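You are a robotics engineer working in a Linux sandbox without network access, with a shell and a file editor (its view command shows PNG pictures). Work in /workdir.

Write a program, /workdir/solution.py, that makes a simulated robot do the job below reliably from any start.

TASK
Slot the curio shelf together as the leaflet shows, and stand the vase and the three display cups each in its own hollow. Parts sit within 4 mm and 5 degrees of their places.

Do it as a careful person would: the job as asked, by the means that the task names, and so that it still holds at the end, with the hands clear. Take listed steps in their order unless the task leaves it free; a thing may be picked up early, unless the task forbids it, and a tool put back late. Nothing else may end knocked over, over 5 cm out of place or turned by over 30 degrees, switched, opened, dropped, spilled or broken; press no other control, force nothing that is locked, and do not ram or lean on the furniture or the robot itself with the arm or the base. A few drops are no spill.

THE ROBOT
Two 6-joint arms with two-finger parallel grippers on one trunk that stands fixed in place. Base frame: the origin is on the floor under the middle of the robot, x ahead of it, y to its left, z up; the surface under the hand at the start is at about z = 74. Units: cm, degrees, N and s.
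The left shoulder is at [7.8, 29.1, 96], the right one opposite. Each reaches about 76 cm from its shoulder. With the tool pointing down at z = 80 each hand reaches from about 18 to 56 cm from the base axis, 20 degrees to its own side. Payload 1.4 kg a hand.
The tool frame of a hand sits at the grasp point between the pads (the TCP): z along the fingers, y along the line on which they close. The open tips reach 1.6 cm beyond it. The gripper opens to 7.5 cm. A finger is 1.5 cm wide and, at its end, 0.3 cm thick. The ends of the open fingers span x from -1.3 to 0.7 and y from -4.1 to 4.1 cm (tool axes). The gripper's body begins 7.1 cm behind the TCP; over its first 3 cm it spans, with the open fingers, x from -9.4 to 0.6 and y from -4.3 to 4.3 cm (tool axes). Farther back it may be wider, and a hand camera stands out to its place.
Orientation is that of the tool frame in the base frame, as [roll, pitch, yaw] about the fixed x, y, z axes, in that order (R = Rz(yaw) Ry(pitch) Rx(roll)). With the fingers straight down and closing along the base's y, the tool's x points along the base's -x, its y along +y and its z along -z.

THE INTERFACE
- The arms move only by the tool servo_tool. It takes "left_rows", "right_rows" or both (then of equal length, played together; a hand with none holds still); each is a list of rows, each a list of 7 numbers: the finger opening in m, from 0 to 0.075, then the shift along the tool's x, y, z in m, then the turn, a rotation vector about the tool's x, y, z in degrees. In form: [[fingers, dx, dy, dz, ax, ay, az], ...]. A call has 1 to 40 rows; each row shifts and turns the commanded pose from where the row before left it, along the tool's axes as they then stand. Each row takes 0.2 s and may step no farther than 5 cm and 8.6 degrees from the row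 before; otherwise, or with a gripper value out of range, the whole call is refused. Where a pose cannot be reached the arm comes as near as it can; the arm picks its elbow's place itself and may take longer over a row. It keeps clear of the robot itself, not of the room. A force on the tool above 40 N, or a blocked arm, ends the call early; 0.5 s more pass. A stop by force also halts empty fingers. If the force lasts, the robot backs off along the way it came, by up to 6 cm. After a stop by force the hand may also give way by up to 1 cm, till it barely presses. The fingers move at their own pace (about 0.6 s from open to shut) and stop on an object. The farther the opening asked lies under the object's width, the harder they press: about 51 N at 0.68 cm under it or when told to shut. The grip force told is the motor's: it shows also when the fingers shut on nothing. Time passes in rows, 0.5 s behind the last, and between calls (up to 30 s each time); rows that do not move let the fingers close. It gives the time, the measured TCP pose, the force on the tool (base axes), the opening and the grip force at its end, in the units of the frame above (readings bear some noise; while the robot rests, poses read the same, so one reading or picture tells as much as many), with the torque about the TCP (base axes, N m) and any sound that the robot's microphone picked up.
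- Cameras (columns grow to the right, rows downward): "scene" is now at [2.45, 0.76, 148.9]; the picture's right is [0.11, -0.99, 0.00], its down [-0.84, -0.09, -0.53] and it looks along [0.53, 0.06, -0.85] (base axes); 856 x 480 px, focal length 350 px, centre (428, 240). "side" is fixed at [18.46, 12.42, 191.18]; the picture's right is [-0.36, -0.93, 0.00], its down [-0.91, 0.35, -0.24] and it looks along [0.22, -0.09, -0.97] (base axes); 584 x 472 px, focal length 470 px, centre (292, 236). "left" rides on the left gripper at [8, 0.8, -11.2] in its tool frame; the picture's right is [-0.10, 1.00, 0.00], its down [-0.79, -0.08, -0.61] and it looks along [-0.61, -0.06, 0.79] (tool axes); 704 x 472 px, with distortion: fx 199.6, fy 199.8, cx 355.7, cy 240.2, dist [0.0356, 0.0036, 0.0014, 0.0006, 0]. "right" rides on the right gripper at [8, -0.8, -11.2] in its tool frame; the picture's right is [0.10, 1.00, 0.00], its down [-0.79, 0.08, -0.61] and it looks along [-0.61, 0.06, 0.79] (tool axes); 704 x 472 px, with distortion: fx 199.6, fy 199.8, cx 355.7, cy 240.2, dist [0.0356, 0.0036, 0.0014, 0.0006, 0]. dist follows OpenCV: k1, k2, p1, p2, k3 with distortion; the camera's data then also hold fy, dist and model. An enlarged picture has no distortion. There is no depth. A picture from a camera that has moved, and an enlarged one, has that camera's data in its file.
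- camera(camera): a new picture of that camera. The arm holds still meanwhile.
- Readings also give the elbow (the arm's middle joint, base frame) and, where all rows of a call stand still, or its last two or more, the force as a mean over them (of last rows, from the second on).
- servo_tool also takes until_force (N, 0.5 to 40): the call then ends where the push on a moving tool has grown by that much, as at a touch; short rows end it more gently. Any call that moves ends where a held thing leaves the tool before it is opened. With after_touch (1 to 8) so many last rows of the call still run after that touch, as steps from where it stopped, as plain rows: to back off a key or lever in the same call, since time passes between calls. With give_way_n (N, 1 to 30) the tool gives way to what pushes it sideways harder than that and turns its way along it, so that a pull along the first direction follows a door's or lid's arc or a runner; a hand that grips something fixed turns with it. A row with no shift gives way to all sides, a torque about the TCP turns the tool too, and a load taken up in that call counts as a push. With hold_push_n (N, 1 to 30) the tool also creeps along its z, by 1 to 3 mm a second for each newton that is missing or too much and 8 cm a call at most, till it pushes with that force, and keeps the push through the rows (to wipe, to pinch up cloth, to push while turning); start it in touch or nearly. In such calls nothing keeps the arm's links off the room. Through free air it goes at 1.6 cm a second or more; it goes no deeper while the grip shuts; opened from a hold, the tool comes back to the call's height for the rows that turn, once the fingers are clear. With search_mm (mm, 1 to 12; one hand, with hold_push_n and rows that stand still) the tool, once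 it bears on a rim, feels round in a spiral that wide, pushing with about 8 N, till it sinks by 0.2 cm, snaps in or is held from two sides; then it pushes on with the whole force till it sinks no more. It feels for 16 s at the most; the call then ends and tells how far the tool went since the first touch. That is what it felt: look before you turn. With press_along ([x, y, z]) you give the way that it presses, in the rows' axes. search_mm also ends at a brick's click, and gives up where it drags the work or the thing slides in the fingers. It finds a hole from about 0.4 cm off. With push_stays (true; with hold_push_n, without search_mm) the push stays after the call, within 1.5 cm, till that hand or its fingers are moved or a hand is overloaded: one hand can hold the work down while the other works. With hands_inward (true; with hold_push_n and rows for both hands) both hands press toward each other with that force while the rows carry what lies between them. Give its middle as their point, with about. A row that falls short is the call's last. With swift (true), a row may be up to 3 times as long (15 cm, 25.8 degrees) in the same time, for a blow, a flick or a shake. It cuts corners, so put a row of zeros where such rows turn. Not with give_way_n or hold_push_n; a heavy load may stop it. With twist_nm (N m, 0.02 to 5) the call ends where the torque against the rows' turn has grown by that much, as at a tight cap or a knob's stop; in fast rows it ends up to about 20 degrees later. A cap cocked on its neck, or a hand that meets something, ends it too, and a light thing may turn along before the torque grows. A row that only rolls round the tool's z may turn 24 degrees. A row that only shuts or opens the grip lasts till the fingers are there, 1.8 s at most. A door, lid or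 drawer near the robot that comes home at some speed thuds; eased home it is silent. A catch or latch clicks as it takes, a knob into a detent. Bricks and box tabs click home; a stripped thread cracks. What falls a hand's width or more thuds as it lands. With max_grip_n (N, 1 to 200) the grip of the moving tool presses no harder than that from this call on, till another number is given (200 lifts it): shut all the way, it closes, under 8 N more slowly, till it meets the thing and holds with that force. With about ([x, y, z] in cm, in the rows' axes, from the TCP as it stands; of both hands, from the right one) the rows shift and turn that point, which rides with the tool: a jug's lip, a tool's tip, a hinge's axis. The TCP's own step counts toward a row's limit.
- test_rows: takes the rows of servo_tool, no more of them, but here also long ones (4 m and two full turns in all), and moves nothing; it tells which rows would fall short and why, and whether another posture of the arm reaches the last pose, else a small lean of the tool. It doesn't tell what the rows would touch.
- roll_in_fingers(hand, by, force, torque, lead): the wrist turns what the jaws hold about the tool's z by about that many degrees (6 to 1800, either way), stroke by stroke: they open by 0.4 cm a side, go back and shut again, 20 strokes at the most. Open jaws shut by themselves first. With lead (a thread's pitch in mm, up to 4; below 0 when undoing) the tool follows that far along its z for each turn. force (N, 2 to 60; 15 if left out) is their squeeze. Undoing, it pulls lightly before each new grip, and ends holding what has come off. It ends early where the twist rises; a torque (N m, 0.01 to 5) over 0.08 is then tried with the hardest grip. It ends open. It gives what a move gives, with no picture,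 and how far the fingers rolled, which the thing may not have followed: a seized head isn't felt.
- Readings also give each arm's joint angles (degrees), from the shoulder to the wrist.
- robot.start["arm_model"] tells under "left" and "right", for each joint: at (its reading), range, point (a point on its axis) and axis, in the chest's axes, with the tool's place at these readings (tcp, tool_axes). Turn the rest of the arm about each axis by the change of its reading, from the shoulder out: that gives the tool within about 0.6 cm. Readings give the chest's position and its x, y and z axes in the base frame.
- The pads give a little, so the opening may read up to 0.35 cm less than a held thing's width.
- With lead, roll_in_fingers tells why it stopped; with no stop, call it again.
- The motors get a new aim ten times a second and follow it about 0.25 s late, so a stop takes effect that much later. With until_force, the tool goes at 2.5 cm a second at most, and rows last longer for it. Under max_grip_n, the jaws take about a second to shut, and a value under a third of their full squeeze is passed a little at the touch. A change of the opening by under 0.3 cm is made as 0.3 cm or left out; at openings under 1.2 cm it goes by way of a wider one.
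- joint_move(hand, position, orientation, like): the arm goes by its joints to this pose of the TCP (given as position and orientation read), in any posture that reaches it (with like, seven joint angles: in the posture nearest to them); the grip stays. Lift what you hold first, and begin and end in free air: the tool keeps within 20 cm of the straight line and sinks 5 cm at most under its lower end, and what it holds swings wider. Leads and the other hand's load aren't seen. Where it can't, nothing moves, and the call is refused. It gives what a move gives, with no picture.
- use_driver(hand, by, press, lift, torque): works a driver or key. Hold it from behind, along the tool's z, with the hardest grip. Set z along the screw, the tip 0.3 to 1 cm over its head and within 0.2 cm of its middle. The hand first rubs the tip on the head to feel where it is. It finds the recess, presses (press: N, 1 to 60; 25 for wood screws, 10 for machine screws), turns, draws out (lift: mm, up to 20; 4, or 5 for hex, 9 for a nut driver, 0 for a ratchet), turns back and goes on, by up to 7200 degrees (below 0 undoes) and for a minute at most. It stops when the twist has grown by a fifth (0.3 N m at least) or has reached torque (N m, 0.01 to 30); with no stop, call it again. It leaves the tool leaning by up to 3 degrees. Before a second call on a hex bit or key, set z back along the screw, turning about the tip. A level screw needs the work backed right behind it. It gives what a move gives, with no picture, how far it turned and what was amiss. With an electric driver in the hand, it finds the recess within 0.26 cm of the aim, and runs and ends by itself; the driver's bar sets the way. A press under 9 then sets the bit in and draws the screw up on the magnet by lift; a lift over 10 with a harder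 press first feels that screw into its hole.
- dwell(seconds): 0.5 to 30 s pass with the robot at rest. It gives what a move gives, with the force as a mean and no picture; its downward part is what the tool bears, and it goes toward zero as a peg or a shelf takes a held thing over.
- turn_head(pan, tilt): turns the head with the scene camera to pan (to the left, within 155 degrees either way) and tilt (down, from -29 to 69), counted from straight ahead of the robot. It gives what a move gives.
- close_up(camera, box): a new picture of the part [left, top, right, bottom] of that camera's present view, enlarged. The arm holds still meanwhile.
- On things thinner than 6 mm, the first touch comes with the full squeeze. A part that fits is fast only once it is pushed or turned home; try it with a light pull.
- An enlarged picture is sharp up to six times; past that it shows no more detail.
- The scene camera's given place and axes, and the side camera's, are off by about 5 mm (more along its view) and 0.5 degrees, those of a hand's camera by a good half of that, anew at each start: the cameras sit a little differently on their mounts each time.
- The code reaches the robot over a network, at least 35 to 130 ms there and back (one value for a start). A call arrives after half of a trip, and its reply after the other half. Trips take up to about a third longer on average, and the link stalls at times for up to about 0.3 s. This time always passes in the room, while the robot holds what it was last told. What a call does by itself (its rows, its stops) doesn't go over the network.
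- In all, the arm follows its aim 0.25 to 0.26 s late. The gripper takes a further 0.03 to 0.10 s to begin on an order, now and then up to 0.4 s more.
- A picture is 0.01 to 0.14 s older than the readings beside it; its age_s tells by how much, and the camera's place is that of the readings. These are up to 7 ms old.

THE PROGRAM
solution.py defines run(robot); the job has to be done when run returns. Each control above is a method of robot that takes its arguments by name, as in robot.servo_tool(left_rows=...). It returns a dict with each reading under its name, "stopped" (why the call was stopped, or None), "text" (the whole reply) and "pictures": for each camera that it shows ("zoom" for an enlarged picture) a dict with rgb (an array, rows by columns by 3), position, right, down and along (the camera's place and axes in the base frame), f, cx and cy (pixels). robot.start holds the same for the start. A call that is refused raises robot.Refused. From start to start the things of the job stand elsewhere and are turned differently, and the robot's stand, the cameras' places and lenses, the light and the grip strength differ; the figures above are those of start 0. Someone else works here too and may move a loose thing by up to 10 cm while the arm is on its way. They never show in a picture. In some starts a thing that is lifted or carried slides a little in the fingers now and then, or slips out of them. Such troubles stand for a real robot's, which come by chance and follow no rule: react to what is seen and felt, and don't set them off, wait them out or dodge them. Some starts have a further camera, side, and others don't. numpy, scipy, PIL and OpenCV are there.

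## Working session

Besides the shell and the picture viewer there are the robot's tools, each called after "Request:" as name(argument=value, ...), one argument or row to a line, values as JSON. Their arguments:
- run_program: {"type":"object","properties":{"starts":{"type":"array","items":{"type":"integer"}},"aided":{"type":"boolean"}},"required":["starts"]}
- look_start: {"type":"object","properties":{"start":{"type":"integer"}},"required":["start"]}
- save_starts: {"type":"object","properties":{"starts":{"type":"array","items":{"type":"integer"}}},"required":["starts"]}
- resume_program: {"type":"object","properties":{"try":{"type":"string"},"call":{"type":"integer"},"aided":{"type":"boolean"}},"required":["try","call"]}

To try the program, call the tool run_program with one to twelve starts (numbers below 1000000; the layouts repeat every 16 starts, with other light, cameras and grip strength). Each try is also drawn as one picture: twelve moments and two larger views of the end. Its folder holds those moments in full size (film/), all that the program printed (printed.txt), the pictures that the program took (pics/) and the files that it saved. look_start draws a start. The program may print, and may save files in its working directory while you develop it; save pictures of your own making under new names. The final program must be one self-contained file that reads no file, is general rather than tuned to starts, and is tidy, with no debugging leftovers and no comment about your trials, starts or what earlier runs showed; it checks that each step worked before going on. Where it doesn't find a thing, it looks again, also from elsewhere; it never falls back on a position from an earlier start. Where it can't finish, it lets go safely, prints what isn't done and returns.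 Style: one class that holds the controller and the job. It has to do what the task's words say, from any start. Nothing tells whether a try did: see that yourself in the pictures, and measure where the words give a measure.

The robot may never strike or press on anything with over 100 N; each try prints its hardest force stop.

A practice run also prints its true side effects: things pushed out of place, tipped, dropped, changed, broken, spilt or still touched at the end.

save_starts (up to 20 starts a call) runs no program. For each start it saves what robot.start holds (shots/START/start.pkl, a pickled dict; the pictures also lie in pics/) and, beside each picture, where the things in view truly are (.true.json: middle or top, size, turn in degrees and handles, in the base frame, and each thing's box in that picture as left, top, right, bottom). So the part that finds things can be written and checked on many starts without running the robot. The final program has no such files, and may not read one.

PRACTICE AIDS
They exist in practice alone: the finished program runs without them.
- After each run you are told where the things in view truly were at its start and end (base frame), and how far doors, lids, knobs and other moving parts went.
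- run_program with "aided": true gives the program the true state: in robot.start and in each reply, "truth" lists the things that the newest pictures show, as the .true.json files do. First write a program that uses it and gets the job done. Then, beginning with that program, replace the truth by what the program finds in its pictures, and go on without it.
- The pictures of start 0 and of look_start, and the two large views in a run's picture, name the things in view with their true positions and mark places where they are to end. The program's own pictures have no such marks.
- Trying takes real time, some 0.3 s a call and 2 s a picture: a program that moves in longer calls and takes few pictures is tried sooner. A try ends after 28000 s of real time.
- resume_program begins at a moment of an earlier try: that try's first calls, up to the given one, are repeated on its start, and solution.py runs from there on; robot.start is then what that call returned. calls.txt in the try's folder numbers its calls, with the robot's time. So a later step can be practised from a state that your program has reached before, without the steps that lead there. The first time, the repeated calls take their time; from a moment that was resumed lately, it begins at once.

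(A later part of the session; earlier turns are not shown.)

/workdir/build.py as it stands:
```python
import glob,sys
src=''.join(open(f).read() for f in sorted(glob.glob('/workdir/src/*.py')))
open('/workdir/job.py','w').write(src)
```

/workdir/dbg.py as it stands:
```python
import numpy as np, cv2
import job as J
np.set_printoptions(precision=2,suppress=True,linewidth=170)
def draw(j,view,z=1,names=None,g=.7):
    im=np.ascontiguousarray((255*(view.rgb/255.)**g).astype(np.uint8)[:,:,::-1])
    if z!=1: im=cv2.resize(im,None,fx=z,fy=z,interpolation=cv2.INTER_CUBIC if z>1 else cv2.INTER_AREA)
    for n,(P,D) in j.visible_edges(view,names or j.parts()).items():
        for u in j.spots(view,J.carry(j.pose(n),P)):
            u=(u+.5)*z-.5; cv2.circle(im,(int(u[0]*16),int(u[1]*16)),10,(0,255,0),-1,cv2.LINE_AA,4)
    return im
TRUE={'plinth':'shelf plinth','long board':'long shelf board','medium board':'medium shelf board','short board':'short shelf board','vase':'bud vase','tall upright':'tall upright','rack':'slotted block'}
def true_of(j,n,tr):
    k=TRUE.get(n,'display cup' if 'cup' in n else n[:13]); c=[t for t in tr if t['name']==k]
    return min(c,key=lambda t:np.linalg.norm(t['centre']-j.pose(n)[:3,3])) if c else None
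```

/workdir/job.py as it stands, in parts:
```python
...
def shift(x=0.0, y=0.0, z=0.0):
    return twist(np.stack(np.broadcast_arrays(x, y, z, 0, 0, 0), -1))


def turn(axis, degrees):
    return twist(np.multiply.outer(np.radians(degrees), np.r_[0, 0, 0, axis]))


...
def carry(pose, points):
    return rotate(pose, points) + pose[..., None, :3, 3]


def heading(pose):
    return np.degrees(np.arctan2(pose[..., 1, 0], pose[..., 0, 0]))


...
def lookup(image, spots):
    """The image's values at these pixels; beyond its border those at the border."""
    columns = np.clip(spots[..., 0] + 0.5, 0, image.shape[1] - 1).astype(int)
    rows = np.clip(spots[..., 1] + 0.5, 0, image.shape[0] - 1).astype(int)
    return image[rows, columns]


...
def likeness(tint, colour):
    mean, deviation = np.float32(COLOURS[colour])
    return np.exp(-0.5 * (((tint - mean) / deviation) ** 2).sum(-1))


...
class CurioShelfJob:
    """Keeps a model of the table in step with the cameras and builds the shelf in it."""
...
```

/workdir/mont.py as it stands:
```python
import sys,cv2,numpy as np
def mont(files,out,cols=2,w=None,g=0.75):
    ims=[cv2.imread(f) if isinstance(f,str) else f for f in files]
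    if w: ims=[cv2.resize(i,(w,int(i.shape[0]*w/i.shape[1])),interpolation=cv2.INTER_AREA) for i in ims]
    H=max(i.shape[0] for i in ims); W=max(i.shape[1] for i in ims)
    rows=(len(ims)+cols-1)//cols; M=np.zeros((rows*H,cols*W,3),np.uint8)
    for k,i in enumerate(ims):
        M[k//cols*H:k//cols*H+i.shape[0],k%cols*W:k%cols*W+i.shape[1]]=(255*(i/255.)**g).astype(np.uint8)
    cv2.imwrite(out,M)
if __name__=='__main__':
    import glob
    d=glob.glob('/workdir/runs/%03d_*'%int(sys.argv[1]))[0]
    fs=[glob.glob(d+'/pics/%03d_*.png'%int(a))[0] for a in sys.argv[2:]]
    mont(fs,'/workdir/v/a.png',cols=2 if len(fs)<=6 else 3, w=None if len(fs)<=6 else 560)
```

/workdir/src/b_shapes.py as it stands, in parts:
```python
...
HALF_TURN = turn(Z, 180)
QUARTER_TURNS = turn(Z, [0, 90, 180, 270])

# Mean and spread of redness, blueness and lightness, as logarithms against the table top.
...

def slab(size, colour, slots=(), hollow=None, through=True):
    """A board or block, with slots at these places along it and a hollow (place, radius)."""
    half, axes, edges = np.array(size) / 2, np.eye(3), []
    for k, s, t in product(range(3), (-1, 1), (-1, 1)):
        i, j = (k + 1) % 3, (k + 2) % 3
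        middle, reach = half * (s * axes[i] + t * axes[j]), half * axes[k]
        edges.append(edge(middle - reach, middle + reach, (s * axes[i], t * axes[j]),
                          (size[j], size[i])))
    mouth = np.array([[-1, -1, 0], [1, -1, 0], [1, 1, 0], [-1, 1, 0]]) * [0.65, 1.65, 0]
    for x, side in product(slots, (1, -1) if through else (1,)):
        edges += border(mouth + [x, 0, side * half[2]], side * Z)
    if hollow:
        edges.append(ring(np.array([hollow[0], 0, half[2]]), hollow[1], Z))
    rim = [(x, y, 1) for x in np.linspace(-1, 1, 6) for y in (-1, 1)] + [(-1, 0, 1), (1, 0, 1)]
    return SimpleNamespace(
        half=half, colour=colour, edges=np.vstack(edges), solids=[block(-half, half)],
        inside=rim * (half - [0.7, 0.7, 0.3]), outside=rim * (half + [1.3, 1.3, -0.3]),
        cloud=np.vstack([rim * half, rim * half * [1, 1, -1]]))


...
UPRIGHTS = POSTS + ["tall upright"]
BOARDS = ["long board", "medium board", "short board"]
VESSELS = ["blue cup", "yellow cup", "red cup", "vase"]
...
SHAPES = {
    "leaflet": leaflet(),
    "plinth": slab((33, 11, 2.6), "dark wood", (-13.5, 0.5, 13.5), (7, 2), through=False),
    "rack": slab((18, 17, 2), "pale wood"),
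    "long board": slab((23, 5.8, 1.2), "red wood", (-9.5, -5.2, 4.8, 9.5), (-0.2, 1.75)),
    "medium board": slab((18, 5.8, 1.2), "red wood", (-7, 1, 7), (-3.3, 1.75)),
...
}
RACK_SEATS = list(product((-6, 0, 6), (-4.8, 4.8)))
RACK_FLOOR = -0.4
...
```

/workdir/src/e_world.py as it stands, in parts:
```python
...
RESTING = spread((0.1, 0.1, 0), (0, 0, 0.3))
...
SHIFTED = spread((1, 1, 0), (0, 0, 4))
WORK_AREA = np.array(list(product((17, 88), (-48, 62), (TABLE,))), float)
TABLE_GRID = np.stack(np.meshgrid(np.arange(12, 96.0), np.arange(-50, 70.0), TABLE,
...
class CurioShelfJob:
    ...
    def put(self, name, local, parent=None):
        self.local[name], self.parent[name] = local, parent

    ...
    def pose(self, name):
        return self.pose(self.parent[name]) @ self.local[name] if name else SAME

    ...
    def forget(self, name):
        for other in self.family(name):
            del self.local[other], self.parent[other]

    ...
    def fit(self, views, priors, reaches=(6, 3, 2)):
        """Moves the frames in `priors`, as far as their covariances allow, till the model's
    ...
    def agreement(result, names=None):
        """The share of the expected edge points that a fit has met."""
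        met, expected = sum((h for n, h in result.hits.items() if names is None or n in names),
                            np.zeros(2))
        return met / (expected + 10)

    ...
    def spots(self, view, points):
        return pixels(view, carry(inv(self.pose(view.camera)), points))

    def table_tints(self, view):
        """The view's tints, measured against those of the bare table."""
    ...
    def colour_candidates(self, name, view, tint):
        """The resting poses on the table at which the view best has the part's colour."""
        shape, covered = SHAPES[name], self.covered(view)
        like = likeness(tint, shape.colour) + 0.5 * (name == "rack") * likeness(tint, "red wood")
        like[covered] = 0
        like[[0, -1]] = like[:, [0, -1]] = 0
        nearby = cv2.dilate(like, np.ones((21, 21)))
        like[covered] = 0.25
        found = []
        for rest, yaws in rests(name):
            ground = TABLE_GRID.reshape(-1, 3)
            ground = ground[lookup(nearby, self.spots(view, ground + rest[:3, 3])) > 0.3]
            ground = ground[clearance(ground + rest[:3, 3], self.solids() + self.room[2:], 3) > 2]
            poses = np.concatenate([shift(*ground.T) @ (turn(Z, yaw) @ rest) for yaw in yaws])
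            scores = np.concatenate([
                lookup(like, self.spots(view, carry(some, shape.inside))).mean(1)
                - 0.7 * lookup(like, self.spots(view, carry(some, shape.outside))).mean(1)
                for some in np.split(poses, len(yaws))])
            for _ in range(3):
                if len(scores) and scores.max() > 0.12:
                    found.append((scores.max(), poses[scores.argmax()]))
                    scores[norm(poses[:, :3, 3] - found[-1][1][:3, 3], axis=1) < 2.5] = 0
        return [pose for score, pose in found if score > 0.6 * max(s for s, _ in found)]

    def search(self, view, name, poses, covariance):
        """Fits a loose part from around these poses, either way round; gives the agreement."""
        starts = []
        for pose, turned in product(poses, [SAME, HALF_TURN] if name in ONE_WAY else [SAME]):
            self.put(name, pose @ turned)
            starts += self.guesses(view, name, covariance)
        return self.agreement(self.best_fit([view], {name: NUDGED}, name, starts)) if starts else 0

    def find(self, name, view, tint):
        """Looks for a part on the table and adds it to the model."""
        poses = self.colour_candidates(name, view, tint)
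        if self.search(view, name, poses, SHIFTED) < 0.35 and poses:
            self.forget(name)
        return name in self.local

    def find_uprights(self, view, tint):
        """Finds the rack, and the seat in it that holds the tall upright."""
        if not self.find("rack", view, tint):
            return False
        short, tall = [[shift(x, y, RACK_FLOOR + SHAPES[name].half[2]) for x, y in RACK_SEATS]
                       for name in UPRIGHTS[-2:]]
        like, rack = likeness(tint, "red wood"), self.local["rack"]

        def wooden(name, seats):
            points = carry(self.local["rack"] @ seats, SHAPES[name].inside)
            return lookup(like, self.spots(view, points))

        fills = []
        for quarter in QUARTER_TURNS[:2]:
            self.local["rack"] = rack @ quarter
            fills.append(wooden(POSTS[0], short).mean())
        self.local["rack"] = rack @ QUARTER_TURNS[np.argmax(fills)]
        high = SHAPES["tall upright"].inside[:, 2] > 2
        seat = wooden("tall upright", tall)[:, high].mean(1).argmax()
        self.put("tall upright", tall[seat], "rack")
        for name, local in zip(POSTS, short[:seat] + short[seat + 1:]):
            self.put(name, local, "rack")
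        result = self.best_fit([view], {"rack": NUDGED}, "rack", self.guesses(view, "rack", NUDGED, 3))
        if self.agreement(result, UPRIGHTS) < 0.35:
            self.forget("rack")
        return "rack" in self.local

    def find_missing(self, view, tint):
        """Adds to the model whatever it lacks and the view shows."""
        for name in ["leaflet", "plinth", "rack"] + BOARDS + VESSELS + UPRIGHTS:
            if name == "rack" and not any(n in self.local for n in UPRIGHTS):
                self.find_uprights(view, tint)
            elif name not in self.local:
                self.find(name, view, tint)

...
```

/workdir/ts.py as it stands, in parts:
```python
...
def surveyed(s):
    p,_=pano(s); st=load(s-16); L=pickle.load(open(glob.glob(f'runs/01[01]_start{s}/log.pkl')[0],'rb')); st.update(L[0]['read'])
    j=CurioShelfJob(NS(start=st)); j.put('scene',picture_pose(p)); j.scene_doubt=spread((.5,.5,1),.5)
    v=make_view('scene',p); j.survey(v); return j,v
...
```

View /workdir/v/a.png

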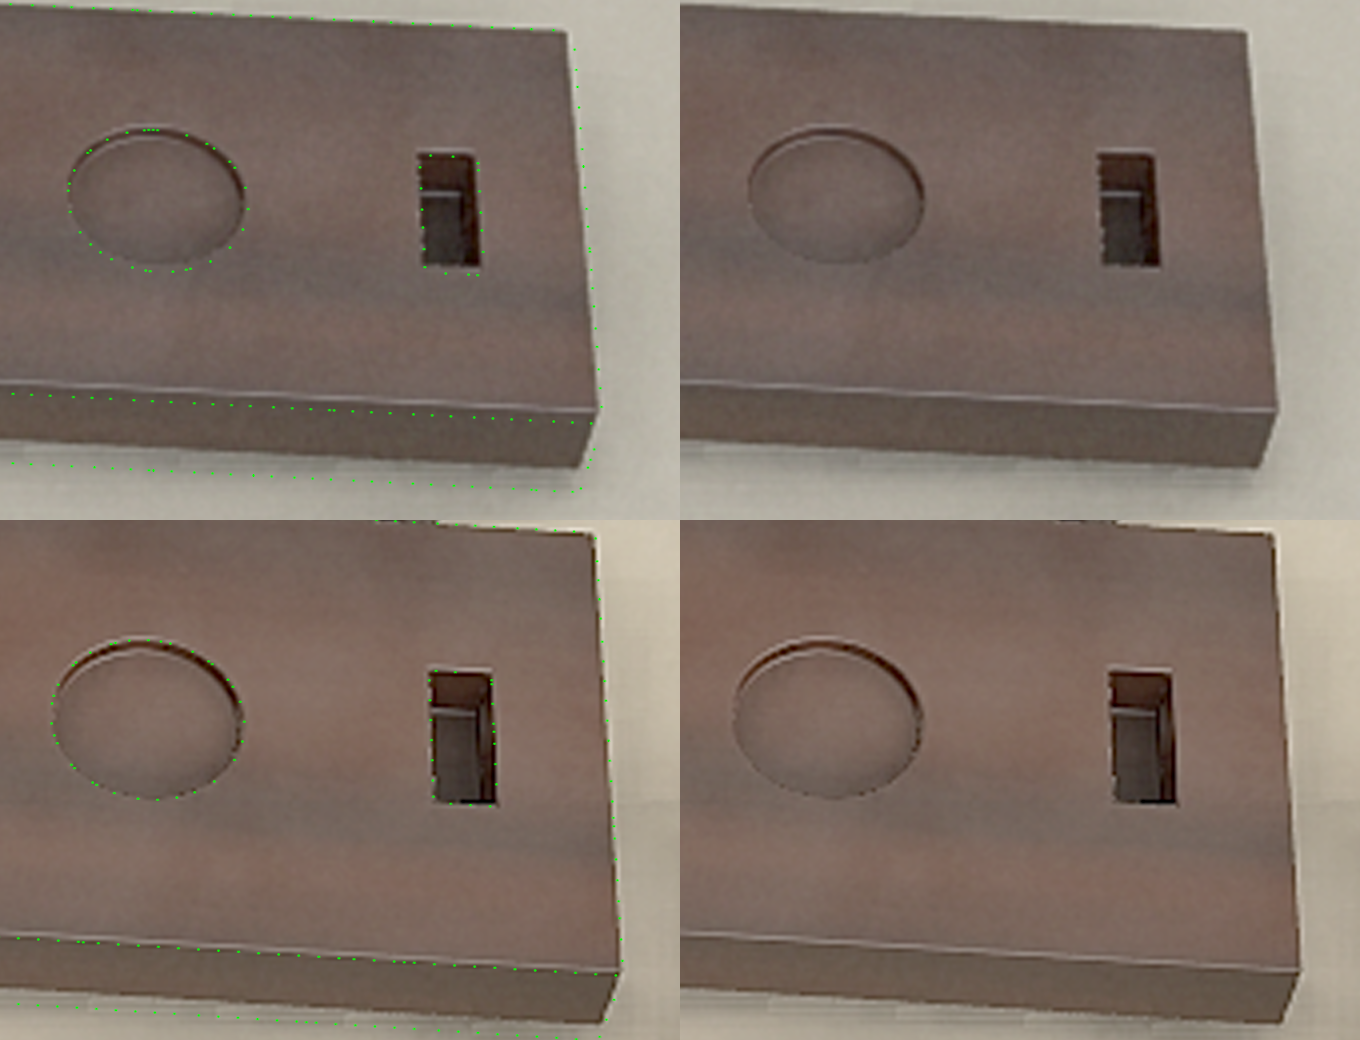

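```bash
cd /workdir; ls runs/009_start0/pics runs/008_start0/pics runs/006_start13/pics runs/005_start13/pics runs/004_start0/pics runs/009_start0/film | grep -v json | tr '\n' ' '; python mont.py 4 2>/dev/null; python - <<'E'
import glob
from mont import mont
fs=sorted(glob.glob('/workdir/runs/00[456]_start*/pics/*.png'))
print(len(fs)); print([(i,f[14:].replace('pics/','')) for i,f in enumerate(fs)][:60:6])
mont(fs[:48],'/workdir/v/a.png',cols=8,w=200)
E
```

```text
runs/004_start0/pics: 000_left.png 000_right.png 000_scene.png 000_side.png 007_scene.png 008_zoom.png 009_zoom.png 010_zoom.png 013_zoom.png 015_zoom.png 017_zoom.png 020_zoom.png 022_zoom.png 024_zoom.png 027_zoom.png 028_zoom.png 030_zoom.png 031_zoom.png 034_zoom.png 035_zoom.png 037_zoom.png 038_right.png 044_zoom.png 046_zoom.png 048_zoom.png 051_zoom.png 053_zoom.png 056_zoom.png 058_zoom.png 059_zoom.png 062_zoom.png 063_zoom.png 065_zoom.png 066_zoom.png 069_zoom.png 070_left.png  runs/005_start13/pics: 000_left.png 000_right.png 000_scene.png 000_side.png 007_scene.png 008_zoom.png 009_zoom.png 010_zoom.png 015_zoom.png 017_zoom.png 019_zoom.png 021_zoom.png 024_zoom.png 026_zoom.png 028_zoom.png 030_zoom.png 032_zoom.png 035_zoom.png 037_zoom.png 039_zoom.png 041_zoom.png 043_zoom.png 046_zoom.png 048_zoom.png 050_zoom.png 052_zoom.png 054_zoom.png 057_zoom.png 059_zoom.png 061_zoom.png 063_zoom.png 065_zoom.png 068_zoom.png 070_zoom.png 072_zoom.png 074_zoom.png 076_zoom.png 079_zoom.png 081_zoom.png 083_zoom.png 085_zoom.png 087_zoom.png 090_zoom.png 092_zoom.png 094_zoom.png 096_zoom.png 098_zoom.png 101_zoom.png 103_zoom.png 105_zoom.png 107_zoom.png 109_zoom.png 112_zoom.png 114_zoom.png 116_zoom.png 118_zoom.png 120_zoom.png 123_zoom.png 125_zoom.png 127_zoom.png 129_zoom.png 131_zoom.png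 134_zoom.png 136_zoom.png 138_zoom.png 140_zoom.png 142_zoom.png 145_zoom.png 147_zoom.png 149_zoom.png 151_zoom.png 153_zoom.png 156_zoom.png 158_zoom.png 160_zoom.png 162_zoom.png 164_zoom.png 167_zoom.png 169_zoom.png 171_zoom.png 173_zoom.png 175_zoom.png 178_zoom.png 180_zoom.png 182_zoom.png 184_zoom.png 186_zoom.png 189_zoom.png 191_zoom.png 193_zoom.png 195_zoom.png 197_zoom.png 200_zoom.png 202_zoom.png 204_zoom.png 206_zoom.png 208_zoom.png 210_zoom.png 213_zoom.png 215_zoom.png 217_zoom.png 219_zoom.png 221_zoom.png 223_zoom.png 226_zoom.png 228_zoom.png 230_zoom.png 232_zoom.png 234_zoom.png 236_zoom.png 239_zoom.png 241_zoom.png 243_zoom.png 245_zoom.png 247_zoom.png 249_zoom.png 251_zoom.png 254_zoom.png 256_zoom.png 258_zoom.png 260_zoom.png 262_zoom.png 264_zoom.png 267_zoom.png 269_zoom.png 271_zoom.png 273_zoom.png 275_zoom.png 277_zoom.png 279_zoom.png 282_zoom.png 284_zoom.png 286_zoom.png 288_zoom.png 290_zoom.png 292_zoom.png 294_zoom.png 296_zoom.png 299_zoom.png 301_zoom.png 303_zoom.png 305_zoom.png 307_zoom.png 309_zoom.png 311_zoom.png 314_zoom.png  runs/006_start13/pics: 000_left.png 000_right.png 000_scene.png 000_side.png 005_scene.png 006_zoom.png 007_zoom.png 008_zoom.png 011_scene.png 012_zoom.png 013_zoom.png 015_scene.png 016_zoom.png 017_zoom.png 019_scene.png 020_zoom.png 021_zoom.png 023_scene.png 024_zoom.png 025_zoom.png 027_scene.png 028_zoom.png 029_zoom.png 033_zoom.png 034_right.png 035_zoom.png 040_zoom.png 041_left.png 042_zoom.png 045_zoom.png 046_left.png 047_zoom.png 051_zoom.png 052_left.png 053_zoom.png  runs/008_start0/pics: 000_left.png 000_right.png 000_scene.png 000_side.png 014_scene.png  runs/009_start0/film: 00_0s.png 01_5s.png 02_11s.png 03_11s.png 04_18s.png 05_24s.png 06_29s.png 07_37s.png 08_44s.png 09_44s.png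 10_49s.png 11_49s.png  runs/009_start0/pics: 000_left.png 000_right.png 000_scene.png 000_side.png 029_scene.png 253
[(0, '004_start0/000_left.png'), (6, '004_start0/009_zoom.png'), (12, '004_start0/022_zoom.png'), (18, '004_start0/034_zoom.png'), (24, '004_start0/048_zoom.png'), (30, '004_start0/062_zoom.png'), (36, '004_start13/000_left.png'), (42, '004_start13/009_zoom.png'), (48, '004_start13/022_zoom.png'), (54, '004_start13/034_zoom.png')]
```

View /workdir/v/a.png

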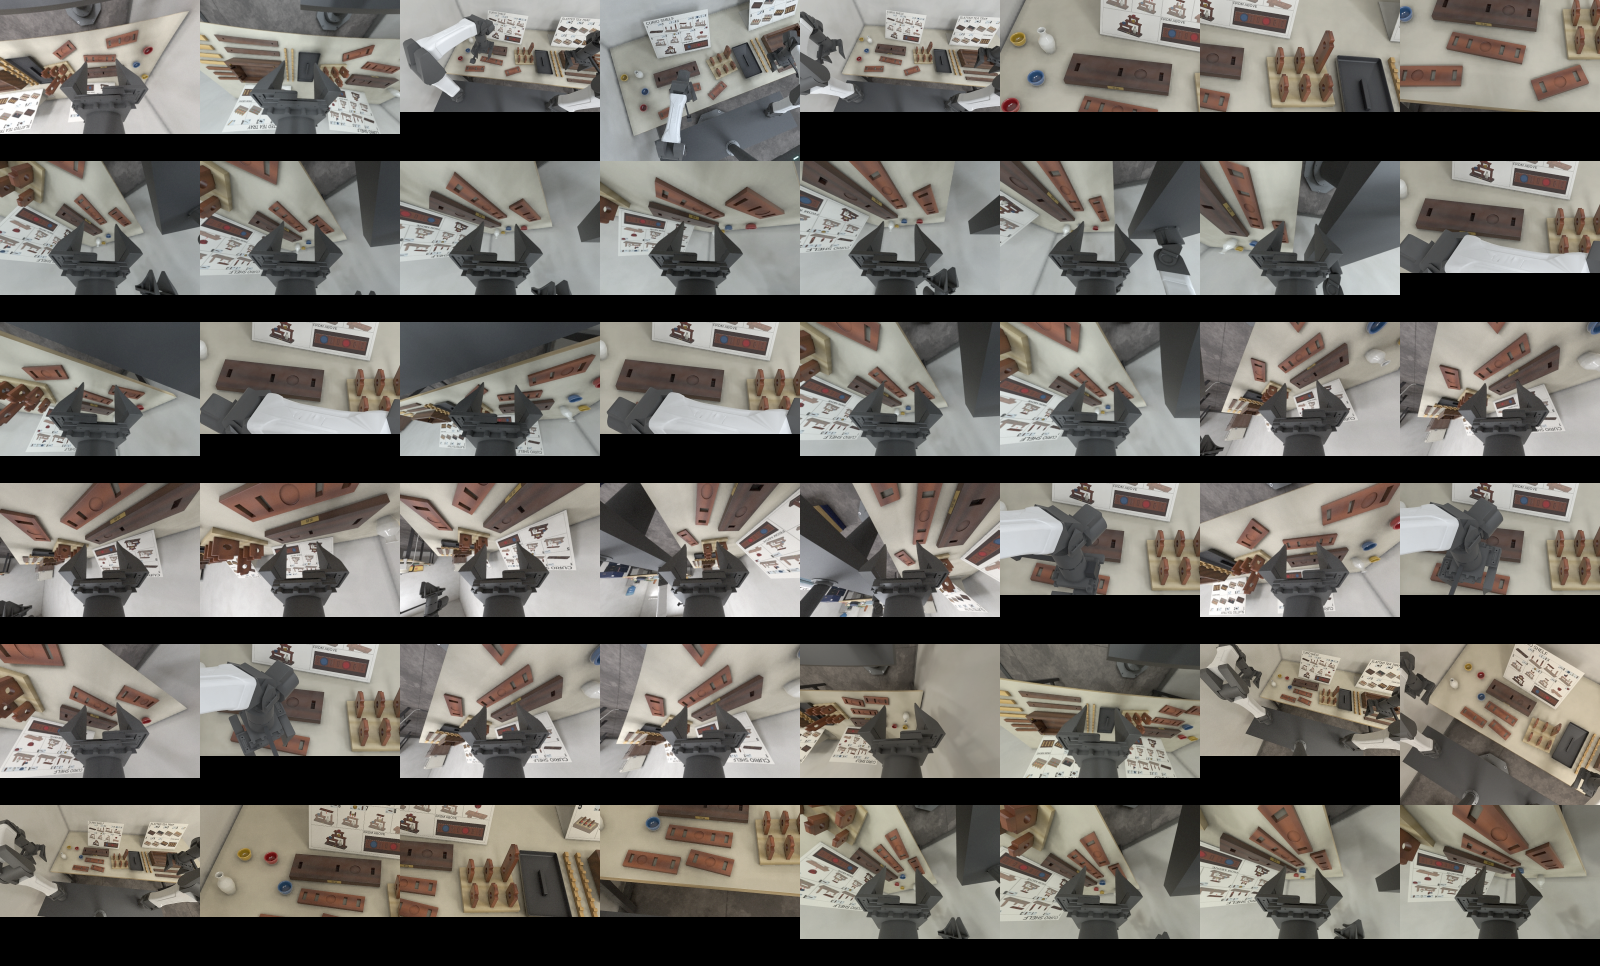

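```bash
cd /workdir; python - <<'E'
import cv2
from mont import mont
a=cv2.imread('/workdir/runs/004_start0/pics/051_zoom.png')[::-1,::-1]
mont([cv2.resize(a[190:420,50:560],None,fx=2.6,fy=2.6,interpolation=cv2.INTER_CUBIC)],'/workdir/v/a.png',cols=1,g=.6)
E
```

```text
(no output)
```

View /workdir/v/a.png

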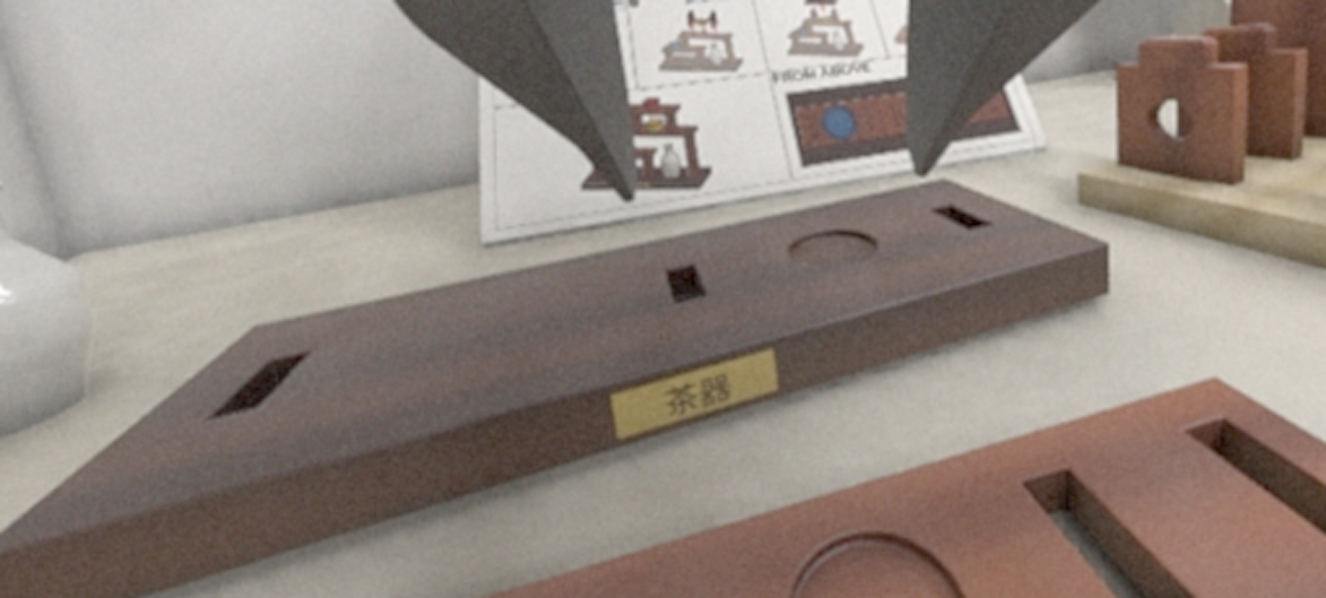

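```bash
cd /workdir; python - <<'E'
p='/workdir/src/b_shapes.py'; s=open(p).read()
s=s.replace('''hollow=None, through=True):''','''hollow=None, feet=0):''')
s=s.replace('''    for k, s, t in product(range(3), (-1, 1), (-1, 1)):
        i, j = (k + 1) % 3, (k + 2) % 3
        middle, reach = half * (s * axes[i] + t * axes[j]), half * axes[k]
''','''    body = half - feet / 2 * Z
    for k, s, t in product(range(3), (-1, 1), (-1, 1)):
        i, j = (k + 1) % 3, (k + 2) % 3
        middle, reach = half - body + body * (s * axes[i] + t * axes[j]), body * axes[k]
''')
s=s.replace("(1, -1) if through else (1,)","(1,) if feet else (1, -1)").replace("through=False","feet=0.6")
open(p,'w').write(s)
E
python ts.py 25 19 20 18; cat > t6.py <<'E'
from ts import *
j,v=surveyed(25); tint=j.table_tints(v)
c=j.colour_candidates('rack',v,tint); print([(p[:3,3],heading(p)) for p in c]); print(j.search(v,'rack',c,SHIFTED),j.pose('rack')[:3,3])
print(j.spots(v,np.array([[42,-32,76.],[33,-42,76]])),v.size)
E
python t6.py
```

```text
25 11s off [-0.24 -0.12] wall 43.0 missing ['rack', 'short upright 1', 'short upright 2', 'short upright 3', 'short upright 4', 'short upright 5'] bad [('tall upright', [-9.9, 4.9, -8.0], -175)] l0.71 p0.93 l0.92 m0.94 s0.92 b0.79 y0.72 r0.71 v0.86 t0.41
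19 7s off [ 0.06 -0.11] wall 48.0 missing [] bad [] l0.97 p0.93 r0.92 t0.79 s0.79 s0.80 s0.81 s0.76 s0.74 l0.95 m0.96 s0.95 b0.75 y0.82 r0.86 v0.73
20 6s off [-0.32 -0.21] wall 58.0 missing [] bad [] l0.92 p0.95 r0.78 t0.80 s0.75 s0.76 s0.77 s0.77 s0.81 l0.95 m0.94 s0.80 b0.76 y0.77 r0.77 v0.74
18 6s off [ 0.95 -0.06] wall 53.0 missing [] bad [] l0.93 p0.95 r0.88 t0.79 s0.72 s0.85 s0.80 s0.79 s0.81 l0.94 m0.95 s0.94 b0.80 y0.76 r0.81 v0.84
[(array([ 36., -23.,  75.]), np.float64(89.99999999999999)), (array([ 51., -36.,  75.]), np.float64(145.0)), (array([ 43., -33.,  75.]), np.float64(0.0))]
0.5972696245733788 [ 43.07 -32.38  75.  ]
[[1354.9   607.12]
 [1511.98  732.  ]] [1712  960]
```

```bash
cd /workdir; python - <<'E'
p='/workdir/src/e_world.py'; s=open(p).read()
a=s.index('    def find_uprights'); b=s.index('    def find_missing')
s=s[:a]+'''    def find_rack(self, view, tint):
        """Finds the rack with its uprights, of which the tall one may be in any seat."""
        wood, outcomes = likeness(tint, "red wood"), []
        seats = {name: shift(*RACK_SEATS.T, RACK_FLOOR + SHAPES[name].half[2]) for name in UPRIGHTS}
        top = SHAPES["tall upright"].inside[SHAPES["tall upright"].inside[:, 2] > 2]
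        for pose, quarter in product(self.colour_candidates("rack", view, tint), turn(Z, [0, 90])):
            self.put("rack", pose @ quarter)
            tops = carry(self.local["rack"] @ seats["tall upright"], top)
            order = np.argsort(lookup(wood, self.spots(view, tops)).mean(1))
            for name, seat in zip(UPRIGHTS, order):
                self.put(name, seats[name][seat], "rack")
            outcomes.append((self.search(view, "rack", [pose @ quarter], SHIFTED), dict(self.local)))
        if outcomes:
            agreement, self.local = max(outcomes, key=lambda outcome: outcome[0])
            if agreement < FOUND:
                self.forget("rack")

'''+s[b:]
s=s.replace("SHIFTED) < 0.35 and poses","SHIFTED) < FOUND and poses").replace("WORK_AREA = ","FOUND = 0.5\nWORK_AREA = ",1)
s=s.replace('''        for name in ["leaflet", "plinth", "rack"] + BOARDS + VESSELS + UPRIGHTS:
            if name == "rack" and not any(n in self.local for n in UPRIGHTS):
                self.find_uprights(view, tint)
''','''        for name in ["leaflet", "plinth"] + BOARDS + ["rack"] + VESSELS + UPRIGHTS:
            if name == "rack" and not any(n in self.local for n in UPRIGHTS):
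                self.find_rack(view, tint)
''')
open(p,'w').write(s)
p='/workdir/src/b_shapes.py'; s=open(p).read()
s=s.replace("RACK_SEATS = list(product((-6, 0, 6), (-4.8, 4.8)))","RACK_SEATS = np.array(list(product((-6, 0, 6), (-4.8, 4.8))))").replace("QUARTER_TURNS = turn(Z, [0, 90, 180, 270])\n","")
open(p,'w').write(s)
E
python ts.py 16 17 18 19 20 21 22 23 24 25 26 27 28 29 30 31 | cut -c1-200
```

```text
16 7s off [-0.73  0.13] wall 58.0 missing [] bad [] l0.72 p0.94 l0.95 m0.95 s0.91 r0.77 s0.80 s0.77 s0.79 s0.80 s0.81 t0.81 b0.80 y0.78 r0.81 v0.71
17 7s off [0.05 0.86] wall 49.0 missing [] bad [('blue cup', [-0.6, -0.2, -0.1], -69), ('red cup', [-0.5, 0.4, -0.0], 120)] l0.91 p0.94 l0.95 m0.94 s0.90 r0.88 s0.77 s0.80 s0.74 s0.83 s0.81 t0.74 b0.7
18 6s off [ 0.95 -0.06] wall 53.0 missing [] bad [] l0.93 p0.95 l0.94 m0.95 s0.94 r0.89 s0.79 s0.85 s0.72 s0.80 s0.81 t0.79 b0.81 y0.76 r0.81 v0.83
19 7s off [ 0.08 -0.14] wall 48.0 missing [] bad [] l0.83 p0.93 l0.95 m0.96 s0.95 r0.92 s0.80 s0.77 s0.79 s0.74 s0.82 t0.80 b0.78 y0.82 r0.86 v0.75
20 6s off [-0.31 -0.22] wall 58.0 missing [] bad [] l0.92 p0.95 l0.95 m0.94 s0.80 r0.78 s0.76 s0.77 s0.75 s0.77 s0.81 t0.80 b0.77 y0.76 r0.80 v0.74
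21 6s off [0.47 0.05] wall 48.0 missing [] bad [] l0.92 p0.93 l0.95 m0.95 s0.93 r0.91 s0.79 s0.74 s0.71 s0.66 s0.76 t0.81 b0.69 y0.80 r0.78 v0.83
22 6s off [0.12 1.11] wall 54.0 missing [] bad [] l0.93 p0.93 l0.95 m0.94 s0.91 r0.82 s0.75 s0.73 s0.83 s0.84 s0.76 t0.76 b0.81 y0.79 r0.70 v0.69
23 6s off [ 0.05 -0.01] wall 43.0 missing [] bad [('short upright 3', [-0.6, -6.0, -0.0], -180), ('tall upright', [-9.3, 1.2, 0.0], -180)] l0.94 p0.92 l0.92 m0.92 s0.88 r0.89 s0.71 s0.72 s0.42 s0.78 s
24 6s off [ 0.32 -0.56] wall 57.0 missing [] bad [] l0.91 p0.90 l0.95 m0.96 s0.95 r0.76 s0.76 s0.74 s0.73 s0.85 s0.79 t0.74 b0.84 y0.80 r0.74 v0.80
25 10s off [-0.24 -0.13] wall 43.0 missing ['rack', 'tall upright', 'short upright 1', 'short upright 2', 'short upright 3', 'short upright 4', 'short upright 5'] bad [] l0.71 p0.93 l0.92 m0.94 s0.92 
26 7s off [0.57 0.18] wall 48.0 missing [] bad [] l0.94 p0.94 l0.95 m0.93 s0.90 r0.80 s0.73 s0.72 s0.70 s0.77 s0.78 t0.67 b0.75 y0.75 r0.81 v0.77
27 7s off [ 0.02 -0.08] wall 58.0 missing [] bad [] l0.91 p0.94 l0.92 m0.95 s0.92 r0.87 s0.75 s0.80 s0.72 s0.65 s0.67 t0.83 b0.81 y0.84 r0.75 v0.81
28 7s off [ 0.59 -0.13] wall 48.0 missing [] bad [] l0.97 p0.96 l0.95 m0.90 r0.69 s0.73 s0.73 s0.78 s0.75 s0.70 t0.68 b0.79 y0.82 r0.75 v0.81 s0.78
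29 6s off [-0.64 -0.05] wall 58.0 missing [] bad [] l0.96 p0.96 l0.95 m0.94 s0.94 r0.79 s0.79 s0.83 s0.78 s0.84 s0.88 t0.77 b0.81 y0.81 r0.82 v0.78
30 6s off [-0.48 -0.12] wall 58.0 missing [] bad [] l0.96 p0.97 l0.90 m0.94 s0.91 r0.89 s0.74 s0.74 s0.80 s0.75 s0.74 t0.82 b0.73 y0.79 r0.71 v0.83
31 6s off [-0.37  0.01] wall 53.0 missing [] bad [] l0.91 p0.96 l0.94 m0.95 s0.89 r0.84 s0.72 s0.75 s0.79 s0.74 s0.82 t0.74 b0.73 y0.80 r0.83 v0.76
```

```bash
cd /workdir; cat > t6.py <<'E'
from ts import *
import job
o=CurioShelfJob.search
def s2(j,v,n,p,c):
    r=o(j,v,n,p,c)
    if n=='rack': print(p[0][:3,3],heading(p[0]),r,j.pose(n)[:3,3])
    return r
CurioShelfJob.search=s2
j,v=surveyed(25); tint=j.table_tints(v)
like = likeness(tint, 'pale wood') + 0.5 * likeness(tint, "red wood")
P=shift(42.9,-32.6,75)@turn(Z,-93); S=SHAPES['rack']
print(lookup(like,j.spots(v,carry(P,S.inside))),lookup(like,j.spots(v,carry(P,S.outside))))
E
python t6.py
```

```text
[ 36. -32.  75.] 89.99999999999999 0.21806167400881057 [ 36.76 -32.12  75.  ]
[ 36. -32.  75.] 179.99999999999997 0.14642082429501085 [ 37.23 -31.3   75.  ]
[ 36. -36.  75.] 89.99999999999999 0.17282608695652174 [ 36.61 -33.12  75.  ]
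[ 36. -36.  75.] 179.99999999999997 0.1415830546265329 [ 37.26 -35.9   75.  ]
[ 36. -29.  75.] 89.99999999999999 0.12747252747252746 [ 36.87 -30.73  75.  ]
[ 36. -29.  75.] 179.99999999999997 0.16245883644346873 [ 37.31 -29.74  75.  ]
[ 36. -33.  75.] 89.99999999999999 0.2142064372918979 [ 36.71 -32.51  75.  ]
[ 36. -33.  75.] 179.99999999999997 0.1609702315325248 [ 37.85 -32.1   75.  ]
[ 36. -43.  75.] 89.99999999999999 0.15961945031712474 [ 36.19 -44.61  75.  ]
[ 36. -43.  75.] 179.99999999999997 0.0944558521560575 [ 37.18 -42.27  75.  ]
[ 36. -29.  75.] 89.99999999999999 0.15175537938844846 [ 35.95 -29.35  75.  ]
[ 36. -29.  75.] 179.99999999999997 0.14174107142857142 [ 37.35 -30.3   75.  ]
[0.69 0.65 0.36 0.08 0.78 0.68 0.76 0.11 0.81 0.54 0.79 0.26 0.66 0.22] [0.17 0.13 0.14 0.16 0.14 0.32 0.16 0.08 0.16 0.09 0.08 0.21 0.15 0.43]
```

```bash
cd /workdir; python - <<'E'
p='/workdir/src/b_shapes.py'; s=open(p).read()
s=s.replace("inside=rim * (half - [0.7, 0.7, 0.3]), outside=rim * (half + [1.3, 1.3, -0.3]),","inside=np.vstack([rim * (half - [0.7, 0.7, 0.3]), rim * half * [0.8, 0.65, 0.7]]),\n        outside=rim * (half + [1.3, 1.3, -0.3]),")
open(p,'w').write(s)
p='/workdir/src/e_world.py'; s=open(p).read()
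s=s.replace("axis=1) < 2.5] = 0","axis=1) < apart] = 0").replace("        found = []\n        for rest, yaws","        found, apart = [], max(2.5, 0.6 * shape.half[1])\n        for rest, yaws")
a=s.index('    def find_rack'); b=s.index('    def find_missing')
s=s[:a]+'''    def find_rack(self, view, tint):
        """Finds the rack with its uprights, of which the tall one may be in any seat."""
        def fill(tall_seat):
            for name, seat in zip(UPRIGHTS, np.roll(RACK_SEATS, -1 - tall_seat, axis=0)):
                self.put(name, shift(*seat, RACK_FLOOR + SHAPES[name].half[2]), "rack")
            return self.agreement(self.fit([view], {"rack": RESTING}, (3,)))

        poses = self.colour_candidates("rack", view, tint)
        if poses:
            self.put("rack", poses[0])
            fill(0)
            self.search(view, "rack", [p @ turn(Z, a) for p in poses for a in (0, 90)], SHIFTED)
            if fill(max(range(len(RACK_SEATS)), key=fill)) < FOUND:
                self.forget("rack")

'''+s[b:]
open(p,'w').write(s)
E
python ts.py 16 17 18 19 20 21 22 23 24 25 26 27 28 29 30 31 | cut -c1-140
```

```text
16 7s off [-0.73  0.13] wall 58.0 missing [] bad [] l0.72 p0.94 l0.95 m0.95 s0.91 r0.77 s0.79 s0.77 s0.81 s0.80 s0.80 t0.81 b0.80 y0.78 r0.7
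17 7s off [0.05 0.87] wall 49.0 missing [] bad [('blue cup', [-0.6, -0.2, -0.1], -73)] l0.92 p0.94 l0.95 m0.94 s0.90 r0.88 s0.74 s0.77 s0.81
18 7s off [ 0.95 -0.06] wall 53.0 missing [] bad [] l0.93 p0.95 l0.94 m0.95 s0.94 r0.88 s0.72 s0.85 s0.80 s0.79 s0.82 t0.78 b0.80 y0.78 r0.8
19 7s off [ 0.06 -0.14] wall 47.0 missing [] bad [] l0.97 p0.94 l0.95 m0.96 s0.95 r0.91 s0.76 s0.80 s0.79 s0.81 s0.79 t0.77 b0.77 y0.82 r0.8
20 7s off [-0.31 -0.22] wall 58.0 missing [] bad [] l0.92 p0.95 l0.95 m0.94 s0.80 r0.78 s0.75 s0.76 s0.77 s0.77 s0.81 t0.80 b0.79 y0.77 r0.7
21 7s off [0.48 0.05] wall 48.0 missing [] bad [] l0.92 p0.93 l0.95 m0.95 s0.93 r0.89 s0.72 s0.78 s0.73 s0.69 s0.68 t0.81 b0.68 y0.81 r0.80 
22 6s off [0.12 1.11] wall 54.0 missing [] bad [] l0.93 p0.93 l0.95 m0.94 s0.91 r0.82 s0.75 s0.73 s0.76 s0.83 s0.84 t0.76 b0.82 y0.79 r0.70 
23 7s off [ 0.12 -0.01] wall 43.0 missing [] bad [] l0.94 p0.93 l0.92 m0.92 s0.88 r0.90 s0.80 s0.66 s0.77 s0.72 s0.72 t0.72 b0.77 y0.81 r0.7
24 7s off [ 0.32 -0.56] wall 57.0 missing [] bad [] l0.91 p0.90 l0.95 m0.96 s0.95 r0.76 s0.73 s0.76 s0.79 s0.74 s0.85 t0.74 b0.83 y0.82 r0.7
25 7s off [-0.38 -0.1 ] wall 43.0 missing [] bad [] l0.71 p0.93 l0.92 m0.94 s0.92 r0.88 s0.81 s0.79 s0.77 s0.77 s0.80 t0.77 b0.79 y0.67 r0.7
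26 6s off [0.57 0.18] wall 48.0 missing [] bad [] l0.94 p0.94 l0.95 m0.93 s0.90 r0.80 s0.72 s0.73 s0.77 s0.70 s0.78 t0.67 b0.75 y0.73 r0.84 
27 6s off [ 0.02 -0.08] wall 58.0 missing [] bad [] l0.91 p0.94 l0.92 m0.95 s0.92 r0.87 s0.65 s0.67 s0.72 s0.75 s0.80 t0.82 b0.79 y0.80 r0.7
28 7s off [ 0.58 -0.14] wall 48.0 missing [] bad [] l0.97 p0.96 l0.95 m0.90 r0.69 s0.73 s0.75 s0.70 s0.73 s0.78 t0.68 b0.74 y0.81 r0.73 v0.7
29 7s off [-0.64 -0.05] wall 58.0 missing [] bad [] l0.96 p0.96 l0.95 m0.94 s0.94 r0.79 s0.78 s0.83 s0.88 s0.79 s0.84 t0.77 b0.83 y0.81 r0.8
30 7s off [-0.48 -0.11] wall 58.0 missing [] bad [] l0.96 p0.97 l0.90 m0.94 s0.91 r0.89 s0.80 s0.74 s0.75 s0.74 s0.74 t0.82 b0.73 y0.79 r0.6
31 7s off [-0.37  0.01] wall 53.0 missing [] bad [] l0.91 p0.96 l0.94 m0.95 s0.89 r0.84 s0.79 s0.75 s0.82 s0.72 s0.74 t0.74 b0.73 y0.79 r0.8
```

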